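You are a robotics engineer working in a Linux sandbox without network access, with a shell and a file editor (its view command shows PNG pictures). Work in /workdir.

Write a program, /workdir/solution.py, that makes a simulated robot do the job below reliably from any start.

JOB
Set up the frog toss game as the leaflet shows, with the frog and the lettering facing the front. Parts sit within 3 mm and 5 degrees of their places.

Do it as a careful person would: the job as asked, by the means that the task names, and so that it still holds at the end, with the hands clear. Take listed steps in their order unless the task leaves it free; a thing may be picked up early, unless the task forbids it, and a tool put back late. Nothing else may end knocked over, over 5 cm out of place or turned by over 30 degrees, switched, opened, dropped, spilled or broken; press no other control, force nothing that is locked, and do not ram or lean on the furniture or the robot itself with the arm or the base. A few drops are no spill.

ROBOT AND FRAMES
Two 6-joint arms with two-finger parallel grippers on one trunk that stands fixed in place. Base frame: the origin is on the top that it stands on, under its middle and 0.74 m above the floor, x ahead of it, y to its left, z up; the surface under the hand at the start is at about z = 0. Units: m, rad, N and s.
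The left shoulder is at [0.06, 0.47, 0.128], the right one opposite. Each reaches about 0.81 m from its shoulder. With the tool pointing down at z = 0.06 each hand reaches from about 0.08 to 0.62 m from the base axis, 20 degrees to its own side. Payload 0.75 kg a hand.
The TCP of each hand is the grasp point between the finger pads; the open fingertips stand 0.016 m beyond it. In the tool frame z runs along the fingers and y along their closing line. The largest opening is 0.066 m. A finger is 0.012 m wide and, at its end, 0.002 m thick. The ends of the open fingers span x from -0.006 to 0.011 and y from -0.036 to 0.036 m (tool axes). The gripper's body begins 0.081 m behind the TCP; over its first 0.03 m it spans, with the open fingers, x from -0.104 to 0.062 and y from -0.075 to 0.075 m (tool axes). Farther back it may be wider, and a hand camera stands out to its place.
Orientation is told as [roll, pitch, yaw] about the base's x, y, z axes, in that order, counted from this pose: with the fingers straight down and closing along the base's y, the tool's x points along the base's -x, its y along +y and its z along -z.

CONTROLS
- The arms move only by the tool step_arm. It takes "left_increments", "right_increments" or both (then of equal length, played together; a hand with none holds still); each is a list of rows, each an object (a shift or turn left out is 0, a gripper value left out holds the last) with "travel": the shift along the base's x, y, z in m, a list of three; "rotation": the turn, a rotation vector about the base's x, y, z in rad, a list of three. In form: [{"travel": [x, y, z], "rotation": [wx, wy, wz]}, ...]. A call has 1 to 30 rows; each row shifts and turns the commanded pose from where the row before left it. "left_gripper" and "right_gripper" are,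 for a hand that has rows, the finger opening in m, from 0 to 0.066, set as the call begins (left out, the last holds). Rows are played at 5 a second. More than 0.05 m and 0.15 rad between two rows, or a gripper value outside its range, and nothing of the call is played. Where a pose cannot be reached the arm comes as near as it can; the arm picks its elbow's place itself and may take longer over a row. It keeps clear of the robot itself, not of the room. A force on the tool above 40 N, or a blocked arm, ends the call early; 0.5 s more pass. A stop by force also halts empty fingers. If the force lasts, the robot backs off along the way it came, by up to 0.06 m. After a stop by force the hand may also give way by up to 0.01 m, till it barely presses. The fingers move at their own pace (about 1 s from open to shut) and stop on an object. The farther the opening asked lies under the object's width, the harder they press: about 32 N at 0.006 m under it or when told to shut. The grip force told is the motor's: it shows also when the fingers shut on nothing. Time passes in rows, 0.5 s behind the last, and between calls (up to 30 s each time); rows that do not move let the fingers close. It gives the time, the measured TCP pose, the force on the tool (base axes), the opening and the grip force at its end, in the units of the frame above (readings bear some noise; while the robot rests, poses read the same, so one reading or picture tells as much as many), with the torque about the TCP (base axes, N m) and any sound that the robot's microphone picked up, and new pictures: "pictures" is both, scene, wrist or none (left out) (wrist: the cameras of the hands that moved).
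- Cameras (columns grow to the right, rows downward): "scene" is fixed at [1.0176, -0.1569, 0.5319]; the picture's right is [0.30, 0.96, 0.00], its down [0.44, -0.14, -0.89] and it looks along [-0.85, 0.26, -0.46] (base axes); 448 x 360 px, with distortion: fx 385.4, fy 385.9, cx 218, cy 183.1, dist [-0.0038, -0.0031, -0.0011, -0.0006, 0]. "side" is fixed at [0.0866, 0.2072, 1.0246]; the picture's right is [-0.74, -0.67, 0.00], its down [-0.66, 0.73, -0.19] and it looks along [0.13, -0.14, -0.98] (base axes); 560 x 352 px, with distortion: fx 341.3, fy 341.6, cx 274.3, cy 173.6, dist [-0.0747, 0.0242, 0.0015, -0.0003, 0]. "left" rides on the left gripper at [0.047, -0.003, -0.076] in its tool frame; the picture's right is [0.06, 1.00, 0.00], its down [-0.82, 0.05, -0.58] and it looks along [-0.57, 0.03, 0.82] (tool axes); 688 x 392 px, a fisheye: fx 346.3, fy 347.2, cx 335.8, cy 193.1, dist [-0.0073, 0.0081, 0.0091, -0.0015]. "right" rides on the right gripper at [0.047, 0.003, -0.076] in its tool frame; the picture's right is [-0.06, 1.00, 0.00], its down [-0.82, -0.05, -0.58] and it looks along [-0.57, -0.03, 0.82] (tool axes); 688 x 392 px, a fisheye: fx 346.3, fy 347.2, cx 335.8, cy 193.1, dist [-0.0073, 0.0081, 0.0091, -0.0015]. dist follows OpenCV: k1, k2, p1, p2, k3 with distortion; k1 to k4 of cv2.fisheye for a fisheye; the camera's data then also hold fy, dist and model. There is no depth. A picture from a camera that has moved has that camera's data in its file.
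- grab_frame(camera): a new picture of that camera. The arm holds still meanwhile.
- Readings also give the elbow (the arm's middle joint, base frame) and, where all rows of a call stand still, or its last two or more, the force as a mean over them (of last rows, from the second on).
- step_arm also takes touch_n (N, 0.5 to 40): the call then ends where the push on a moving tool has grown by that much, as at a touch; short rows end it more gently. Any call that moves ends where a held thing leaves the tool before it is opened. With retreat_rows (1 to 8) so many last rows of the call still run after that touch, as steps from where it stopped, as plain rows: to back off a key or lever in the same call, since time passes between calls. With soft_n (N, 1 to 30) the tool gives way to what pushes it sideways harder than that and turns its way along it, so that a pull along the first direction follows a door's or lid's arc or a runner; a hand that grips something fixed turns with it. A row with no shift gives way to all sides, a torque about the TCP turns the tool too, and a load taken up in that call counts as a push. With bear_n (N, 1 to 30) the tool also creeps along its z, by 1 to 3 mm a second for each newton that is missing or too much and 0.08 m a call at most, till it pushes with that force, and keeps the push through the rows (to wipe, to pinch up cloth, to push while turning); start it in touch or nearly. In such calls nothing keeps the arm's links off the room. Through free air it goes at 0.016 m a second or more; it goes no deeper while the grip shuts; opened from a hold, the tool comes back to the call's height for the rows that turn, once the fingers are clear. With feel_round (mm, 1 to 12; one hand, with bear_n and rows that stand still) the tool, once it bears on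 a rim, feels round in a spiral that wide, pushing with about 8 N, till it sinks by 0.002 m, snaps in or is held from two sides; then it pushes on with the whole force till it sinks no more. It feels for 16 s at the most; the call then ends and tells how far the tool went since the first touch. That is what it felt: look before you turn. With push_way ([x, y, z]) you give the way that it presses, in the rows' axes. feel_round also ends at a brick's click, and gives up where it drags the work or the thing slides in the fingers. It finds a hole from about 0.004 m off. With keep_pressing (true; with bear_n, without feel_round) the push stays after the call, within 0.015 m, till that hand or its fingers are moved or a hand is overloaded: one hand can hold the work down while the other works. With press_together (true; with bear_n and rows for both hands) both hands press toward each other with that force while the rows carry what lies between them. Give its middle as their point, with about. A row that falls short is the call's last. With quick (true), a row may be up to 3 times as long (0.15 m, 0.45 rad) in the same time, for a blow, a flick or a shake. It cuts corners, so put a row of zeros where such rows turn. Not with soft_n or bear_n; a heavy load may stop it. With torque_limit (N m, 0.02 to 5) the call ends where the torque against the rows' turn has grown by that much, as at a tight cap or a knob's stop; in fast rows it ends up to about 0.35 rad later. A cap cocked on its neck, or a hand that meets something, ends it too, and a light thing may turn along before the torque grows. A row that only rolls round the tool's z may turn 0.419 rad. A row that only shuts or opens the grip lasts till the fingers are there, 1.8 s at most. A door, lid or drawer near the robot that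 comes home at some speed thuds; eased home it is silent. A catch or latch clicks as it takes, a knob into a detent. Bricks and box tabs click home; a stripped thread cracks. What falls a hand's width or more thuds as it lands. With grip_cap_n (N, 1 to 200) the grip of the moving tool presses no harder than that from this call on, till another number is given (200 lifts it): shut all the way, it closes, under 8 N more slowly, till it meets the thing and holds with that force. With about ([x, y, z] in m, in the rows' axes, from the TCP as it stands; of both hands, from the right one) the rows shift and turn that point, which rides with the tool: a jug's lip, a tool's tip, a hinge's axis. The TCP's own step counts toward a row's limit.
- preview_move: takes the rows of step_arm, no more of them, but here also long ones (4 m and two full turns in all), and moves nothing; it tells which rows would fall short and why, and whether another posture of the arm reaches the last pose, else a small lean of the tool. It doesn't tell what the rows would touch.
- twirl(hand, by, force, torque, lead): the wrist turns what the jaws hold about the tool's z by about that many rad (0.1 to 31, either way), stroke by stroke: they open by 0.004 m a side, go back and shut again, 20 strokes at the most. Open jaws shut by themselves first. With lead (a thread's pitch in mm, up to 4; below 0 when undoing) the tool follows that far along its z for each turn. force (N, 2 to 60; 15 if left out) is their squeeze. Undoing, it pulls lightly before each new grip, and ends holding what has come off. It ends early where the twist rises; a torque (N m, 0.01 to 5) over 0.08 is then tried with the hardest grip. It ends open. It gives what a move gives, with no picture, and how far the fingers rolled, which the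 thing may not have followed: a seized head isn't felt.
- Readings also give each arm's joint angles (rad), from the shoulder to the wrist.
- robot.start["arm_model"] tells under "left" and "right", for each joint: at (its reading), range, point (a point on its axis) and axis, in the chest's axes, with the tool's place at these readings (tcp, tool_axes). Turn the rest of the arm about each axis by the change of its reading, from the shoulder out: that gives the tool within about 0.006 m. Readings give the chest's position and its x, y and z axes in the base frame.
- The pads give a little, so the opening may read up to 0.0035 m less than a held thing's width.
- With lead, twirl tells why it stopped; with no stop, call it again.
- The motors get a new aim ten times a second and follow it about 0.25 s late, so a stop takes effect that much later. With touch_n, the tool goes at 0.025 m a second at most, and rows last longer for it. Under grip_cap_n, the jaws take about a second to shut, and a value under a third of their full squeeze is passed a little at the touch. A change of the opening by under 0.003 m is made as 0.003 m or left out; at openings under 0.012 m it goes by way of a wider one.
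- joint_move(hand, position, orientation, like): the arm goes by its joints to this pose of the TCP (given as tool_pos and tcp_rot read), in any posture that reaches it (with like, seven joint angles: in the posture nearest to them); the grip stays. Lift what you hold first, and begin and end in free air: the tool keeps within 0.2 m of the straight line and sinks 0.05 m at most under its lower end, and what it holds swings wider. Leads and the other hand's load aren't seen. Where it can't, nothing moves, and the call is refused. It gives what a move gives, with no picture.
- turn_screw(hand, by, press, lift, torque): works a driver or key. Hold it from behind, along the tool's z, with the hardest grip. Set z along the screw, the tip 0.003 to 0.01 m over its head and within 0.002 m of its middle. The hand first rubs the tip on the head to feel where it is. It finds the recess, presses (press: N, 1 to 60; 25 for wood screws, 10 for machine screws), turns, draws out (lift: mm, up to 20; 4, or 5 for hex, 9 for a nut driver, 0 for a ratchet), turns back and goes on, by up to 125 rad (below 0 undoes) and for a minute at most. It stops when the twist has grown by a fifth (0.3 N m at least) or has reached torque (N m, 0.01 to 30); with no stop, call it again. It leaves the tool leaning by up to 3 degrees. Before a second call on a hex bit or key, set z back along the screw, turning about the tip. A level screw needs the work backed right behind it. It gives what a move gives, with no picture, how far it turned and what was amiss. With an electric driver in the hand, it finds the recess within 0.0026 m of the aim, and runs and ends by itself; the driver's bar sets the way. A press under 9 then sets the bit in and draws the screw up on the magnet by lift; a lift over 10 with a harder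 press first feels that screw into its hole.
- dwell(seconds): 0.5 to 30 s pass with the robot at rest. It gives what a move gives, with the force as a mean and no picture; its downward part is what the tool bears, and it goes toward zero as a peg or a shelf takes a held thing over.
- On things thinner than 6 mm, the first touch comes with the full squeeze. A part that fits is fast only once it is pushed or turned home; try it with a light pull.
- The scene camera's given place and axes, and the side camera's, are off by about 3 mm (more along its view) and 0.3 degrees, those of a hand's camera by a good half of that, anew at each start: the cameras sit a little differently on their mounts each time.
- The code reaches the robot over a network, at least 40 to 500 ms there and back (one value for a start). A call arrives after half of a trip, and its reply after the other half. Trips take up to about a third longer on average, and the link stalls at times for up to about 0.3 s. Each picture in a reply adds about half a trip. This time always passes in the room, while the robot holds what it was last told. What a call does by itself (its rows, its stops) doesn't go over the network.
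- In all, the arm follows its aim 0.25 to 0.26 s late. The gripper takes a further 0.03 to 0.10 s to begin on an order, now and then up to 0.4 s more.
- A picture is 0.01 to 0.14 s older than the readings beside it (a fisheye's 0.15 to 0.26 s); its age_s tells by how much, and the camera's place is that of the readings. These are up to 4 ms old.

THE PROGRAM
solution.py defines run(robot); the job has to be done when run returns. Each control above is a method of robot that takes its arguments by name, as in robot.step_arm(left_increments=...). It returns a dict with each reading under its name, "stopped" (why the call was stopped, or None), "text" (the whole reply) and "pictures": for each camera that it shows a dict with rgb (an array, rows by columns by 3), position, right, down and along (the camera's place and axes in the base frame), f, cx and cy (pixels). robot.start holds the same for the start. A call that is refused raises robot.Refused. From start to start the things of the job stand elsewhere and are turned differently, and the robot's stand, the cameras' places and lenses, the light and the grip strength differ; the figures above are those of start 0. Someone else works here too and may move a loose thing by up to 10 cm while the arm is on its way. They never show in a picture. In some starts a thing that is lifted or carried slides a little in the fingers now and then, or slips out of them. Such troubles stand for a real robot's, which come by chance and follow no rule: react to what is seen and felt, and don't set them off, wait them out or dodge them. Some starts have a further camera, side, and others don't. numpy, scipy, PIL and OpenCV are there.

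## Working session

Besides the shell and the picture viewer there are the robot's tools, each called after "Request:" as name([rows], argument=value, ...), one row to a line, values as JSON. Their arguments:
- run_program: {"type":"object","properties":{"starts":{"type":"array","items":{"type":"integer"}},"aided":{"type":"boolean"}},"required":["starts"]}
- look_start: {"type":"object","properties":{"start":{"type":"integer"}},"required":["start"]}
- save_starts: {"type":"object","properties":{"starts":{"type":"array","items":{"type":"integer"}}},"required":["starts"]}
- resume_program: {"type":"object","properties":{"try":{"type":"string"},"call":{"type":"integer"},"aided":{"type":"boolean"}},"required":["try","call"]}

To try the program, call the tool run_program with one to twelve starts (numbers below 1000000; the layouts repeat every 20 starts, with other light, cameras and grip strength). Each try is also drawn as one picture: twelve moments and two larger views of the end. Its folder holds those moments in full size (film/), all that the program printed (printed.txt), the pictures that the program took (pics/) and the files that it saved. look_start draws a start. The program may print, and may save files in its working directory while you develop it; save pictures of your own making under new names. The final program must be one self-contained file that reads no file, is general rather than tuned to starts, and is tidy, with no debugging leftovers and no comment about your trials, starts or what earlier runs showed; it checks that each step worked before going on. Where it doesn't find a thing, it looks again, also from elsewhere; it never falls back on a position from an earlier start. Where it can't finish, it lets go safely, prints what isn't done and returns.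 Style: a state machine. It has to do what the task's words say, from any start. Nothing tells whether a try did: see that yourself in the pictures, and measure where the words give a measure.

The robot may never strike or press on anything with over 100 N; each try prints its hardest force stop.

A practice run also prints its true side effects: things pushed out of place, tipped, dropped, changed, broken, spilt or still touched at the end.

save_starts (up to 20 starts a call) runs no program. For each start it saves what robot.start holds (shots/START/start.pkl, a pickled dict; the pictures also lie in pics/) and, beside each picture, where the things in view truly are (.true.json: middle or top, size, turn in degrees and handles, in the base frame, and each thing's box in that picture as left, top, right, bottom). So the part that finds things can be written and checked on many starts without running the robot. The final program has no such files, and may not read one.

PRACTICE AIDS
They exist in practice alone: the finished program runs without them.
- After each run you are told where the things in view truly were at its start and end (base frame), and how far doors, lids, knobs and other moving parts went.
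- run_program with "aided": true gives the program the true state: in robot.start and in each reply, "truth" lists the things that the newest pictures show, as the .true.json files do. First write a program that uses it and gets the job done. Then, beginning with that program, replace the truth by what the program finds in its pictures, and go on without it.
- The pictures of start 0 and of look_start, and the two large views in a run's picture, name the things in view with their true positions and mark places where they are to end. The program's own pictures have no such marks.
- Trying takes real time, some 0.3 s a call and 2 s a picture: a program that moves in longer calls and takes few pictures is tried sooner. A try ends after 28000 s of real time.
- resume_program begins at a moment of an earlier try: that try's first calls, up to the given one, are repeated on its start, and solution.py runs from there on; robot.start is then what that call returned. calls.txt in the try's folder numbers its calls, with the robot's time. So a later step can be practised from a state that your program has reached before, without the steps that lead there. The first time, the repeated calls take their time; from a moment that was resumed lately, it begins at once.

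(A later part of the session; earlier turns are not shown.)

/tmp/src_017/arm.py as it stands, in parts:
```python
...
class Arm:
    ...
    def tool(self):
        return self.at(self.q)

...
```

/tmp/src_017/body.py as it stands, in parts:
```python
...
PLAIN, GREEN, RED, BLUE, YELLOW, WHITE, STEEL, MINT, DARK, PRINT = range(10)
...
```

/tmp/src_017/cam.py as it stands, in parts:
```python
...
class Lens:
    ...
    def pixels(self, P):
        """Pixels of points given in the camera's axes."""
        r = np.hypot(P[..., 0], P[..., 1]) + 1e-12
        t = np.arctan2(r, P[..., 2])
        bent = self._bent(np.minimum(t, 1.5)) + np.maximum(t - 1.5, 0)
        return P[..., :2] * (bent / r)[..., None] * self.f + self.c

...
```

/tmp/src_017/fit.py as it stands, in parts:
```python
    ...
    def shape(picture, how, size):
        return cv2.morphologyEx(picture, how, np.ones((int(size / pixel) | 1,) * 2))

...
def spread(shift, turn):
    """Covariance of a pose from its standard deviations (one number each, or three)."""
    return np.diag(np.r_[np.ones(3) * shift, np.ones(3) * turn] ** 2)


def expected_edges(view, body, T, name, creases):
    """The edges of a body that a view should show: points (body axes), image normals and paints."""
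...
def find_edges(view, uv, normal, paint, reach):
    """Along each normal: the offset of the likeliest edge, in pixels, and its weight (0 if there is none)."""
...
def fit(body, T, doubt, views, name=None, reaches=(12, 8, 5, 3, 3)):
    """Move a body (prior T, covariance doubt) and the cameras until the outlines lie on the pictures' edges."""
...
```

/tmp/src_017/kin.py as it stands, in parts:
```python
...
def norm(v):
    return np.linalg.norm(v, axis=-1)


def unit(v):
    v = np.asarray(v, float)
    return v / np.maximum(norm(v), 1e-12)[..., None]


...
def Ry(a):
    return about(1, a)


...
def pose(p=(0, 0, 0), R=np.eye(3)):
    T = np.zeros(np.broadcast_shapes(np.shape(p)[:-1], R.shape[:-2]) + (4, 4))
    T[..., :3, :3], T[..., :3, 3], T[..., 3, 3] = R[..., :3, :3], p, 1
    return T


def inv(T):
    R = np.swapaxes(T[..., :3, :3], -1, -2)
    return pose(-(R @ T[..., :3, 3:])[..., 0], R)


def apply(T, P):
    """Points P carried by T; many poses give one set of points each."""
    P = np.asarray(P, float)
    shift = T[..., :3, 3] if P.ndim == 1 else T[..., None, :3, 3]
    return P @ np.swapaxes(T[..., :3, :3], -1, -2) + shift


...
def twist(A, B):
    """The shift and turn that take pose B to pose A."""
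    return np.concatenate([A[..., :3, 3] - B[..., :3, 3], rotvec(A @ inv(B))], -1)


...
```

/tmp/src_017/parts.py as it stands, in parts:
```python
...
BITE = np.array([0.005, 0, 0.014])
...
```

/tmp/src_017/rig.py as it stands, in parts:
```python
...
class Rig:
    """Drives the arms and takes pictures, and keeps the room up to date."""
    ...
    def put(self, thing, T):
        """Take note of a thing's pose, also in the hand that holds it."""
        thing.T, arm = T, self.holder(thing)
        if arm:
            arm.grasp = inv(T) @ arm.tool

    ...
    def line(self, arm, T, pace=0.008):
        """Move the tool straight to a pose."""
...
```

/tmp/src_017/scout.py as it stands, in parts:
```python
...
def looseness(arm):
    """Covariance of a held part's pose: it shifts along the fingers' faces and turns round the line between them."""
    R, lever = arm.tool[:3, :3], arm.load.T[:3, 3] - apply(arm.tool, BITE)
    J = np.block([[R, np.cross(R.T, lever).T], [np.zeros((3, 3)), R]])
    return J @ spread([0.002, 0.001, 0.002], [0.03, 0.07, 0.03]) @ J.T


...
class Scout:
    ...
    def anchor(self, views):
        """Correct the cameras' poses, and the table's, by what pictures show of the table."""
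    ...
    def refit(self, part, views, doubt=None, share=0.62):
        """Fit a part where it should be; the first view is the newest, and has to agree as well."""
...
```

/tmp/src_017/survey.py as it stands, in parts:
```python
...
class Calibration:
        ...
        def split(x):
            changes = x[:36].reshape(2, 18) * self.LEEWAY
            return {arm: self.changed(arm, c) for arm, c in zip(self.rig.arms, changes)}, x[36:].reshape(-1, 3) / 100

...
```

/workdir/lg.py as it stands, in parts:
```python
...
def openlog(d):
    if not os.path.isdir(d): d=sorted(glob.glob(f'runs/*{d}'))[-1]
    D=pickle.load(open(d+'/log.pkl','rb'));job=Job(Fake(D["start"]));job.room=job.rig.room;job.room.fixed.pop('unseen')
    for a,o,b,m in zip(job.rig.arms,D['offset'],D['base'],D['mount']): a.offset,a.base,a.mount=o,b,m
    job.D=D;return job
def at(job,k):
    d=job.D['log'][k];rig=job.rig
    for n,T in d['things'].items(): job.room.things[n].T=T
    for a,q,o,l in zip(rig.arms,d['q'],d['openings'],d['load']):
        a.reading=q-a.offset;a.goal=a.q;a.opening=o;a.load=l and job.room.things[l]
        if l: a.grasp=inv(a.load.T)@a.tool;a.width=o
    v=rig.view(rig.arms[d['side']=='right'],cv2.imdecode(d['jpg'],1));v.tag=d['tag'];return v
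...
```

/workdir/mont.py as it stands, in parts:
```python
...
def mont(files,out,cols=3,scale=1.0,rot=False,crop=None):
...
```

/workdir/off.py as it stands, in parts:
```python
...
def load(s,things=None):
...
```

View /workdir/v/a.png

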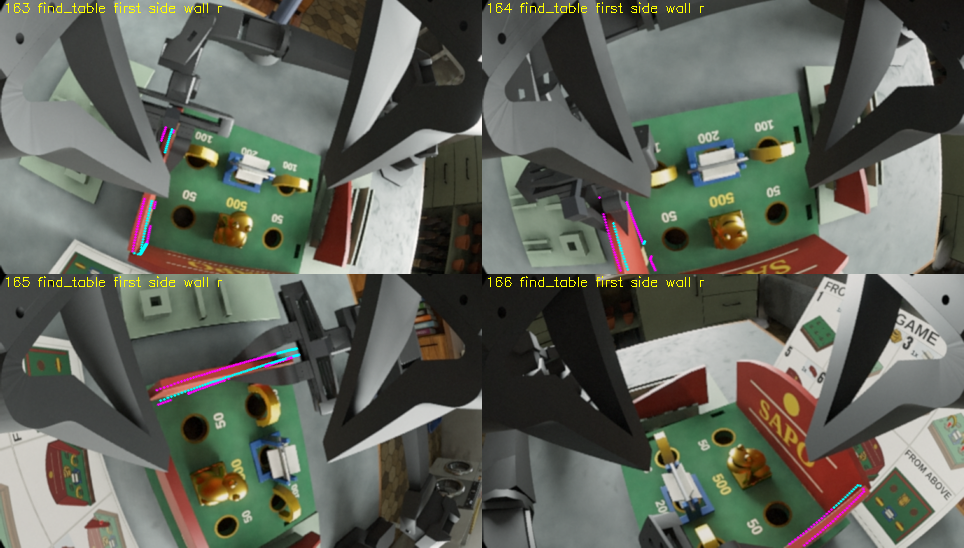

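```bash
cd /workdir && grep -h -B3 "TROUBLE the .* no longer where it was" runs/017_start{1,11,12}/notes.txt | grep -v STATE | cut -c1-170; grep -h -B9 -A3 "TROUBLE.*go down" runs/017_start13/notes.txt | grep -v "table "| cut -c1-170; for s in 0 1 12; do grep -h -B2 -A9 "TROUBLE.*slipped" runs/017_start$s/notes.txt | grep -v "STATE\|REPLY" | cut -c1-170; done
```

```text
 720 c255 p121 choice left 0.009 0.029 1.15 [0.0 0.0 105.0] [0.5 0.0 -0.9]
 728 c257 p122 refit back wall 0.685 [ 4 33 87] [ 34  42 105] [1.0 2.4 -1.8 -4.8 -2.9 -3.6]
 728 c257 p122 TROUBLE the back wall is no longer where it was
--
 593 c266 p121 choice left 0.009 0.029 1.15 [0.0 0.0 105.0] [0.5 0.0 -0.9]
 600 c268 p122 refit back wall 0.717 [10 62 75] [52 67 86] [0.8 -0.1 1.0 0.2 -2.2 0.1]
 600 c268 p122 TROUBLE the back wall is no longer where it was
--
 612 c271 p124 choice left 0.009 0.029 1.35 [0.0 0.0 105.0] [0.5 0.0 -0.9]
 622 c274 p125 refit back wall 0.558 [69 79 24] [ 81 121 106] [3.9 7.5 -1.2 -9.0 -17.0 -1.7]
 622 c274 p125 TROUBLE the back wall is no longer where it was
--
 776 c346 p160 choice right 0.009 0.029 1.83 [-13.0 0.0 35.5] [0.5 0.0 -0.9]
 787 c349 p161 refit first side wall 0.596 [62 92 38] [ 73 132 117] [2.2 2.8 -0.9 24.4 -19.0 10.8]
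 787 c349 p161 TROUBLE the first side wall is no longer where it was
--
 599 c246 p117 choice left 0.009 0.029 5.14 [0.0 0.0 105.0] [0.3 0.0 -1.0]
 612 c249 p118 refit back wall 0.653 [ 0 59 86] [60 68 94] [0.0 0.0 0.0 0.1 -0.2 0.5]
 612 c249 p118 TROUBLE the back wall is no longer where it was
--
 629 c253 p120 choice left 0.009 0.029 5.64 [0.0 0.0 105.0] [0.3 0.0 -1.0]
 642 c256 p121 refit back wall 0.679 [  3 109  40] [ 47 126  51] [-0.8 2.0 -0.3 1.5 -0.5 4.6]
 642 c256 p121 TROUBLE the back wall is no longer where it was
 606 c291 p149 refit second side wall 0.724 [81 24] [121  24] [-0.2 4.9 -5.8 85.8 -3.4 -23.2]
 606 c291 p149 probe [4.9 0.7 14.5 7.4 0.7 15.4] [91.6 -5.7 -21.3] F [0.0 -0.3 3.3]
 611 c296 p151 refit second side wall 0.834 [77 49] [96 55] [0.8 1.7 -0.4 27.0 -4.3 -7.9]
 611 c296 p151 probe [-1.7 -1.0 11.6 -2.4 -1.0 11.6] [34.1 -5.2 5.4] F [0.8 -2.1 8.4]
 613 c299 p153 refit second side wall 0.897 [71 42] [75 51] [-1.8 0.3 7.0 -10.3 24.3 19.1]
 613 c299 p153 down [-8.3 -1.1 18.5 -12.1 -1.2 18.4] [-32.5 3.5 31.8] F [-1.0 -1.3 18.6]
 613 c299 p153 TROUBLE the second side wall did not go down
 613 c299 p153 STATE recover second side wall
 615 c300 p153 STATE offer second side wall
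 626 c302 p153 STATE find second side wall
 157 c41 p22 closed frog 0.00104 0.0444 0.0454 [-0.3 -0.0 0.2 2.5 1.7 -2.3]
 160 c42 p22 TROUBLE the frog slipped out of the right hand
 176 c47 p25 search frog 0.912 [117 124 151] [438.7 -195.1 20.3] [0.0 9.7 2.3]
 188 c50 p28 refit frog 0.856 [145 118 118] [172 153 120] [0.1 -0.2 2.1 -6.1 -9.5 4.8]
 188 c50 p28 choice right 0.0444 0.0644 6.49 [0.0 2.0 3.6] [0.0 -1.0 0.3]
 194 c52 p29 refit frog 0.875 [107 145 116 117] [109 172 153 120] [-0.4 0.2 0.9 1.8 0.4 -0.3]
 201 c58 p29 closed frog 0.000894 0.0444 0.0454 [0.4 1.0 -0.5 1.4 0.8 -4.2]
 204 c60 p30 refit frog 0.857 [60] [70] [0.3 0.2 0.1 -1.2 -10.1 -11.6]
 380 c124 p58 closed mill wheel 0.000866 0.0275 0.027 [1.5 1.0 0.7 6.5 -7.3 -2.3]
 382 c125 p58 TROUBLE the mill wheel slipped out of the right hand
 401 c130 p61 search mill wheel 0.964 [128 130 120] [265.3 -298.1 23.6] [0.2 -0.1 10.0]
 415 c133 p64 refit mill wheel 0.94 [122 130 127] [139 133 131] [0.1 0.6 -0.7 -17.3 6.7 -4.2]
 415 c133 p64 choice right 0.0275 0.0475 1.28 [0.0 0.0 7.0] [0.0 0.0 -1.0]
 420 c135 p65 refit mill wheel 0.942 [113 119 130 125] [114 139 133 131] [-0.3 -0.3 -0.5 2.4 -0.3 -0.3]
 429 c141 p65 closed mill wheel 0.000813 0.0275 0.027 [-0.1 -0.5 0.4 -2.5 0.5 3.3]
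 431 c142 p65 TROUBLE the mill wheel slipped out of the right hand
 447 c147 p68 search mill wheel 0.957 [130 128 147] [265.4 -297.7 22.8] [0.1 -0.1 10.0]
 464 c150 p71 refit mill wheel 0.936 [129 152 117] [149 156 120] [-0.1 0.3 -0.4 -11.1 7.7 8.8]
 464 c150 p71 choice right 0.0275 0.0475 1.56 [0.0 0.0 7.0] [-0.3 0.0 -1.0]
 471 c152 p72 refit mill wheel 0.946 [113 128 154 117] [115 149 157 120] [0.3 -0.1 0.1 -0.4 -3.5 -1.4]
 478 c157 p72 closed mill wheel 0.000892 0.0275 0.027 [0.8 0.6 1.1 0.5 -0.5 0.3]
 481 c159 p73 refit mill wheel 0.927 [89] [96] [-0.2 0.3 0.1 11.2 7.7 -3.5]
 438 c168 p78 closed first hoop 0.00164 0.014 0.0131 [-0.8 -0.9 -0.1 -5.4 2.1 2.2]
 441 c169 p78 TROUBLE the first hoop slipped out of the right hand
 459 c174 p81 search first hoop 0.989 [116 114 121] [306.3 -328.8 37.2] [0.0 0.1 10.0]
 472 c177 p84 refit first hoop 0.997 [114 105 105] [115 105 105] [0.1 -0.1 0.5 4.6 -7.0 -2.7]
 472 c177 p84 choice right 0.014 0.034 1.34 [0.0 0.0 38.4] [-0.5 0.0 -0.9]
 485 c180 p85 refit first hoop 0.997 [ 65 114 105 105] [ 65 115 105 105] [0.2 -0.0 -0.3 -0.7 -0.6 0.4]
 491 c185 p85 closed first hoop 0.000812 0.014 0.0131 [1.2 1.8 0.3 8.1 -4.5 -1.3]
 493 c187 p86 refit first hoop 0.932 [41] [44] [-0.5 0.1 0.2 2.0 16.1 4.0]
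```

```bash
cd /workdir && python lg.py 017_start11 0.7 3 0 121 124 122 && cp v/a.png v/a1.png && python lg.py 017_start12 0.7 3 0 117 120 116 && cp v/a.png v/a2.png && python lg.py 017_start11 0.7 3 0 158 159 160 && cp v/a.png v/a3.png && python -c "
import cv2,numpy as np
cv2.imwrite('v/a.png',np.vstack([cv2.imread(f'v/a{k}.png') for k in (1,2,3)]))"
```

```text
(no output)
```

View /workdir/v/a.png

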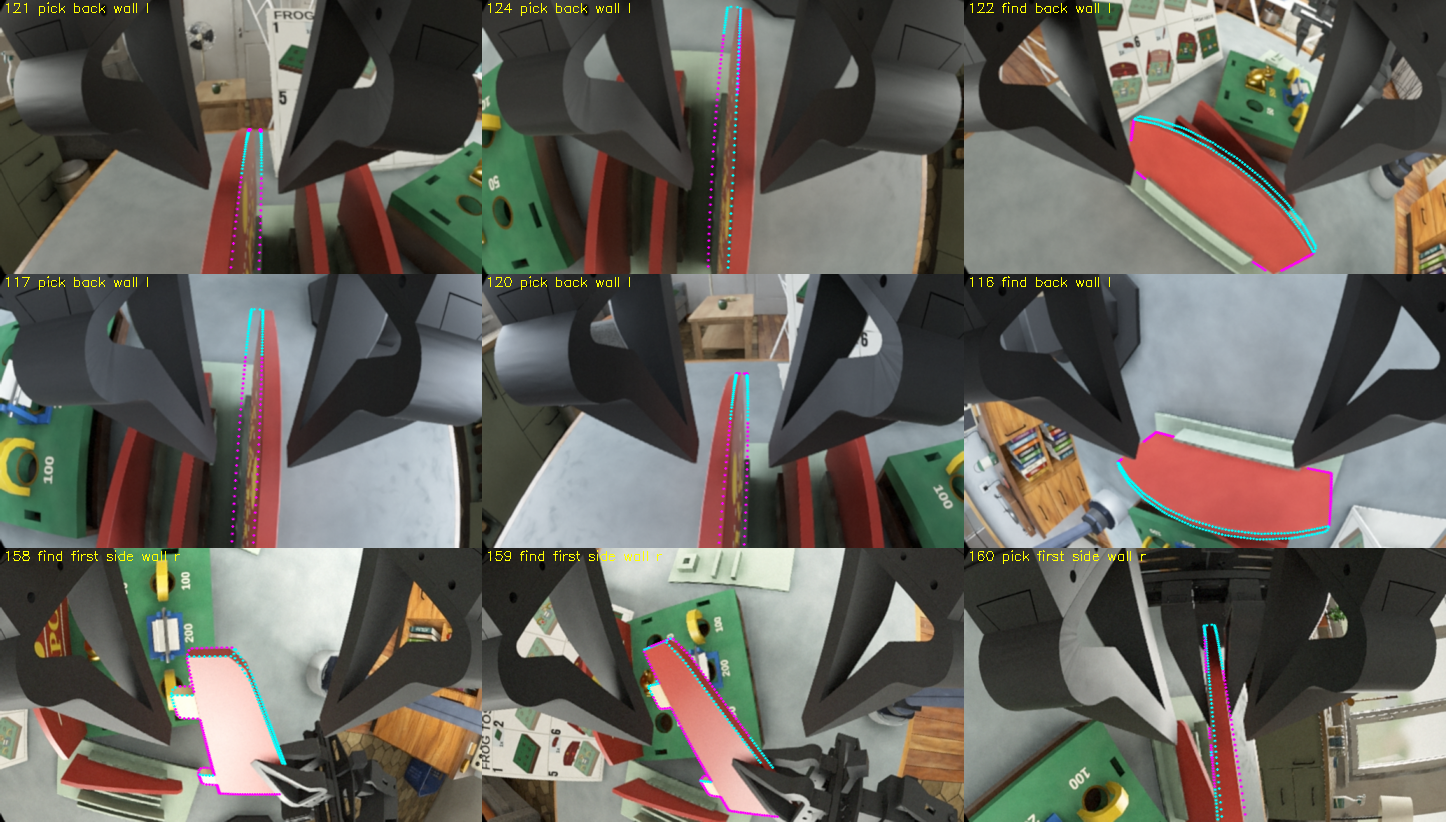

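```bash
cd /workdir && grep -h -B16 "TROUBLE.*go down" runs/017_start13/notes.txt | head -9| cut -c1-170; python lg.py 017_start13 0.7 3 0 145 147 149 146 148 150; python - <<'E'
import pickle
L=pickle.load(open('/workdir/runs/017_start13/log.pkl','rb'))['log']
for k in range(143,153): print(k,[(w['centre'],w['yaw'],w['tilt']) for w in L[k]['truth']['side wall']])
E
```

```text
 594 c283 p144 placing 0.63
 594 c283 p144 STATE carry second side wall
 594 c283 p144 placing 0.63
 600 c284 p144 STATE insert second side wall
 603 c287 p147 table 0.761 [117  49] [0.2 -0.1 0.0 0.0 0.0 -0.7]
 603 c287 p147 refit second side wall 0.946 [84 22] [89 23] [-0.5 -1.2 -4.5 -17.6 -17.9 8.2]
 603 c287 p147 above [-1.0 -11.4 29.4 -2.0 -11.4 27.4] [-6.6 -15.5 9.0] F [5.3 -6.5 -0.1]
 606 c291 p149 table 0.833 [98 62] [-0.1 -0.1 -0.0 0.0 0.0 0.0]
 606 c291 p149 refit second side wall 0.724 [81 24] [121  24] [-0.2 4.9 -5.8 85.8 -3.4 -23.2]
143 [([0.253, -0.071, 0.097], 172.0, 0), ([0.334, -0.106, 0.158], -153.0, 32)]
144 [([0.253, -0.071, 0.097], 172.0, 0), ([0.298, 0.176, 0.125], 173.0, 1)]
145 [([0.253, -0.071, 0.097], 172.0, 0), ([0.298, 0.176, 0.125], 173.0, 1)]
146 [([0.253, -0.071, 0.097], 172.0, 0), ([0.298, 0.176, 0.125], 173.0, 1)]
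147 [([0.253, -0.071, 0.097], 172.0, 0), ([0.288, 0.177, 0.118], 172.0, 0)]
148 [([0.253, -0.071, 0.097], 172.0, 0), ([0.288, 0.177, 0.117], 172.0, 0)]
149 [([0.253, -0.071, 0.097], 172.0, 0), ([0.288, 0.172, 0.115], 174.0, 4)]
150 [([0.253, -0.071, 0.097], 172.0, 0), ([0.288, 0.172, 0.115], 174.0, 4)]
151 [([0.253, -0.071, 0.097], 172.0, 0), ([0.288, 0.17, 0.115], 174.0, 2)]
152 [([0.253, -0.071, 0.097], 172.0, 0), ([0.288, 0.17, 0.115], 174.0, 2)]
```

View /workdir/v/a.png

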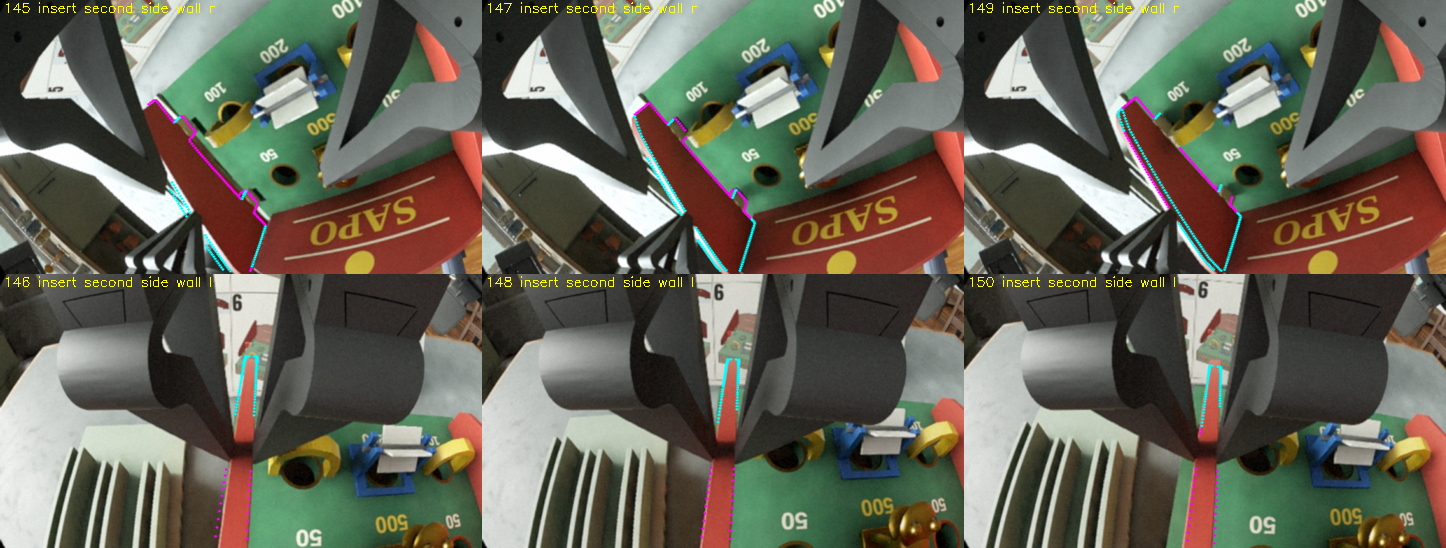

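```bash
cd /workdir && OMP_NUM_THREADS=1 python - <<'E'
from lg import *
import collections
Rig.note=lambda s,*a:None
R=collections.defaultdict(list)
for d in sorted(glob.glob('runs/017_start*')):
    job=openlog(d);L=job.D['log']
    for k in range(2,len(L)):
        t=L[k]['tag'].split()
        if t and t[0]=='insert' and L[k]['load'][L[k]['side']=='right'] and L[k-2]['tag']==L[k]['tag'] and L[k-3]['tag']==L[k]['tag']:
            v=at(job,k);a=v.arm;p=a.load;G=a.grasp
            same=np.abs(p.widths-a.opening)<0.004
            j=np.argmax(np.where(same,p.grasps[:,:3,1]@G[:3,1]-5*norm(apply(p.grasps,BITE)-apply(G,BITE)),-9));N=p.grasps[j]
            y=N[:3,1]@G[:3,:3];off=(apply(G,BITE)-apply(N,BITE))@N[:3,1]
            R[p.name.split()[-1]].append((off*1e3,y[2]*1e3,y[0]*1e3))
for n,r in R.items():
    r=np.array(r);print(n,len(r),'median abs (shift, tilt about x, about z)',np.median(np.abs(r),0),'90%',np.quantile(np.abs(r),.9,0),'max',np.abs(r).max(0))
Rig.note=lambda s,*a:print(*a)
job=openlog('017_start13');vs=[at(job,147),at(job,148)];job.scout.anchor(vs);a=vs[1].arm;p=a.load
for sc,re in ((1,(12,8,5,3,3)),(9,(24,16,12,8,5,3,3))):
    F=fit(p.body,p.T,sc*looseness(a),vs,p.name,re);print(F.matched,F.expected,1e3*twist(F.T,p.T),1e3*np.sqrt(np.diag(F.covariance)[:6]))
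E
```

```text
frog 22 median abs (shift, tilt about x, about z) [0.2  3.43 4.1 ] 90% [ 0.34  5.82 13.09] max [ 0.47  8.75 18.09]
stand 29 median abs (shift, tilt about x, about z) [0.19 2.33 1.5 ] 90% [ 0.63 11.15  3.88] max [ 0.71 26.17  8.07]
wheel 25 median abs (shift, tilt about x, about z) [ 0.18 26.2  11.01] 90% [  0.71 153.08  46.57] max [  0.78 206.21  72.09]
hoop 51 median abs (shift, tilt about x, about z) [0.25 9.98 3.68] 90% [ 1.61 21.42 10.56] max [ 2.14 24.2  12.65]
wall 101 median abs (shift, tilt about x, about z) [0.26 5.44 2.17] 90% [ 0.79 15.88  9.14] max [  2.27 110.96  37.56]
table 0.8333333333333334 [98 62] [-0.06 -0.14 -0.    0.    0.    0.  ]
[81 24] [121  24] [ -0.18   4.9   -5.85  85.79  -3.35 -23.17] [0.36 0.34 0.32 4.79 4.06 2.51]
[88 22] [120  24] [  0.91   6.04  -6.89  96.01  -8.21 -24.7 ] [0.27 0.33 0.32 4.49 3.9  2.66]
```

```bash
cd /workdir && cat > dbg.py <<'E'
from lg import *
def matches(v,body,T,name,reach,sc=3,size=260,centre=None):
    im=(255*(np.clip(v.rgb,0,255)[:,:,::-1]/255)**.7).astype(np.uint8);im=cv2.resize(im,None,fx=sc,fy=sc,interpolation=cv2.INTER_CUBIC)
    P,n,paint=expected_edges(v,body,T,name,reach<=3);uv=v.pixels(apply(T,P));o,w=find_edges(v,uv,n,paint,reach)
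    for u,nn,oo,ww,p in zip(uv,n,o,w,paint):
        a=((u+.5)*sc).astype(int);b=((u+nn*oo+.5)*sc).astype(int)
        cv2.circle(im,tuple(map(int,a)),1,(255,255,0) if p==PLAIN else (255,0,255),-1)
        if ww>0: cv2.line(im,tuple(map(int,a)),tuple(map(int,b)),(0,255,0),1)
    u=(v.pixels(apply(T,body.middle) if centre is None else centre)*sc).astype(int);h=size*sc//2;im=cv2.copyMakeBorder(im,h,h,h,h,cv2.BORDER_CONSTANT);u=np.clip(u,0,[im.shape[1]-2*h,im.shape[0]-2*h])
    return np.ascontiguousarray(im[u[1]:u[1]+2*h,u[0]:u[0]+2*h][::-1,::-1])
E
OMP_NUM_THREADS=1 python - <<'E'
from dbg import *
job=openlog('017_start13');vs=[at(job,147),at(job,148)];job.scout.anchor(vs);a=vs[1].arm;p=a.load
F=fit(p.body,p.T,looseness(a),vs,p.name)
mont([matches(vs[0],p.body,p.T,p.name,12,size=230),matches(vs[0],p.body,F.T,p.name,3,size=230)],'v/a.png',cols=2)
E
```

```text
(no output)
```

View /workdir/v/a.png

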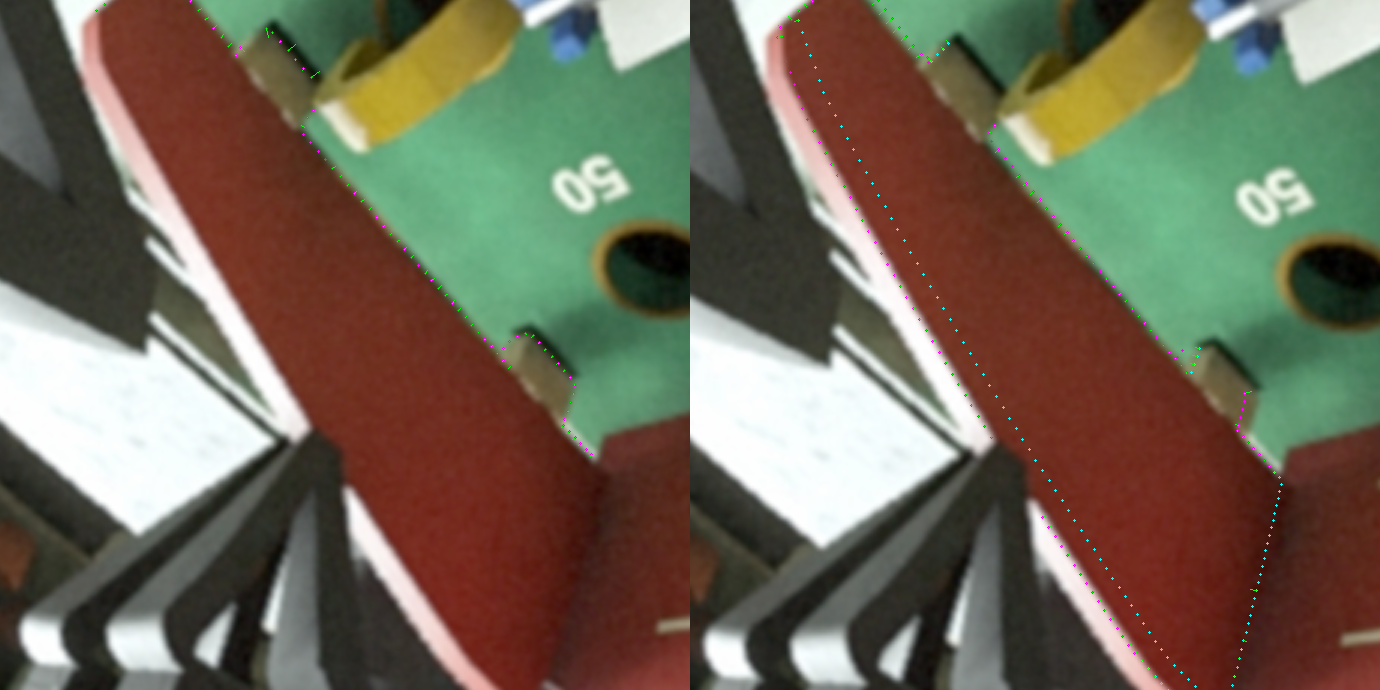

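```bash
cd /workdir && cat > e2.py <<'E'
# regression of refit on logged pre-grasp views and insertion pairs (with slides)
from lg import *
import collections
last=[];Rig.note=lambda s,*a:last.append(a)
pre=collections.defaultdict(list);ins=collections.defaultdict(list);rg=np.random.default_rng(0)
kinds=sys.argv[2:] or ['frog','stand','wheel','hoop','wall']
for d in sorted(glob.glob('runs/%s_start*'%sys.argv[1])):
    job=openlog(d);L=job.D['log'];seen=collections.Counter()
    for k in range(3,len(L)):
        t=L[k]['tag'].split()
        if len(t)<2 or t[-1] not in kinds: continue
        name=' '.join(t[1:]);p=job.room.things[name];own=L[k]['load'][L[k]['side']=='right']
        if t[0]=='pick' and not own and L[k-1]['tag'].split()[0]=='find':
            vs=[at(job,j) for j in range(k-(2 if t[-1]=='wall' else 3),k+1)][::-1];vs[0].doubt=spread(.0003,.0015)
            ok=job.scout.refit(p,vs,spread(.004,.1));r=[a for a in last if a[0]=='refit'][-1];pre[t[-1]].append((ok,r[2],r[3][0]/max(r[4][0],1),r[4][0],d[-2:],k))
        if t[0]=='insert' and own and L[k-1]['tag']==L[k]['tag'] and L[k]['time']-L[k-1]['time']<2.5:
            seen[name]+=1
            if seen[name] not in (2,3): continue
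            vs=[at(job,k-1),at(job,k)];a=vs[1].arm;T0=p.T
            try: job.scout.anchor(vs)
            except Trouble: print('table',d,k);continue
            ok=job.scout.refit(p,vs);r=[a for a in last if a[0]=='refit'][-1];T1=p.T
            e=[]
            for j in range(2):
                s=unit(rg.normal(size=3)*[1,0,1])*.005;job.rig.put(p,a.tool@pose(BITE+s,Ry(rg.choice([-.08,.08])))@pose(-BITE)@inv(a.tool)@T1)
                e.append(norm(apply(p.T,p.feet)-apply(T1,p.feet)).max()*1e3 if job.scout.refit(p,vs) and 0 else None)
                e[-1]=norm(apply(p.T,p.feet)-apply(T1,p.feet)).max()*1e3*(1 if last[-1][0]!='refit' or last[-1][2]>.62 else -1)
            ins[t[-1]].append((ok,r[2],norm(apply(T0,p.feet)-apply(T1,p.feet)).max()*1e3,e,d[-2:],k))
for n,r in pre.items(): print('pre',n,len(r),'fail',[(x[4],x[5]) for x in r if not x[0]],'share',np.sort([x[1] for x in r])[:4],'newest',np.sort([x[2] for x in r])[:5],'n',np.sort([x[3] for x in r])[:3])
for n,r in ins.items():
    e=np.array([x[3] for x in r]).ravel()
    print('ins',n,len(r),'fail',[(x[4],x[5]) for x in r if not x[0]],'share',np.sort([x[1] for x in r])[:3],'moved>2',[(x[4],x[5],round(x[2],1)) for x in r if x[2]>2],'slid: rejected',np.sum(e<0),'wrong',np.sort(e[e>.8]).round(1),'of',len(e))
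E
export OMP_NUM_THREADS=1; time python e2.py 017 2>&1 | sed 's/np.float64//g'
```

```text
pre frog 17 fail [] share [0.77 0.78 0.83 0.84] newest [0.59 0.7  0.82 0.83 0.87] n [63 88 89]
pre stand 10 fail [] share [0.85 0.87 0.92 0.92] newest [0.85 0.88 0.89 0.9  0.93] n [103 125 197]
pre wheel 10 fail [] share [0.91 0.92 0.94 0.95] newest [0.93 0.95 0.95 0.97 0.97] n [109 109 110]
pre hoop 17 fail [] share [0.72 0.76 0.84 0.84] newest [0.76 0.82 0.89 0.9  0.91] n [65 65 68]
pre wall 33 fail [('t1', 121), ('11', 121), ('11', 124), ('11', 160), ('12', 117), ('12', 120)] share [0.56 0.6  0.64 0.64] newest [0.   0.   0.06 0.12 0.19] n [ 0 34 35]
ins frog 16 fail [] share [0.69 0.71 0.75] moved>2 [] slid: rejected 3 wrong [1.9 1.9] of 32
ins stand 16 fail [] share [0.84 0.87 0.91] moved>2 [] slid: rejected 0 wrong [] of 32
ins wheel 16 fail [] share [0.7  0.73 0.74] moved>2 [('10', 71, (6.4))] slid: rejected 3 wrong [0.8 0.9 0.9 1.2 1.2 1.4 1.8 2.2] of 32
ins hoop 32 fail [] share [0.7  0.75 0.77] moved>2 [('10', 105, (2.2))] slid: rejected 0 wrong [] of 64
ins wall 48 fail [] share [0.72 0.79 0.8 ] moved>2 [('t1', 132, (2.1)), ('t1', 153, (2.1)), ('t1', 155, (2.2)), ('10', 156, (2.2)), ('10', 158, (2.3)), ('10', 212, (11.4)), ('11', 135, (6.9)), ('13', 107, (4.4)), ('13', 126, (4.0)), ('13', 148, (9.4)), ('13', 150, (2.9))] slid: rejected 0 wrong [0.9 0.9 0.9 1.1 1.1 1.3 1.4 2.3 2.3 2.7 3.4 3.8 3.9] of 96
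real	0m48.042s
user	0m45.932s
sys	0m0.545s
```

```bash
cd /workdir && wc -l src/*.py && cat build.sh
```

```text
   156 src/arm.py
   181 src/body.py
    50 src/cam.py
   206 src/fit.py
   147 src/hands.py
   206 src/job.py
   167 src/kin.py
   104 src/parts.py
   165 src/plan.py
   157 src/rig.py
   178 src/room.py
   282 src/scout.py
   118 src/search.py
   160 src/shapes.py
   115 src/survey.py
    66 src/x_base.py
    85 src/x_collect.py
    71 src/x_dev.py
    37 src/x_drop.py
  2651 total
#!/bin/bash
# usage: build.sh extra modules...
cd /workdir/src
out=""
for m in kin cam body fit shapes search arm room rig survey parts plan scout hands job "$@"; do out="$out $m.py"; done
cat $out > ../solution.py
python -c "import ast;ast.parse(open('/workdir/solution.py').read())"
```

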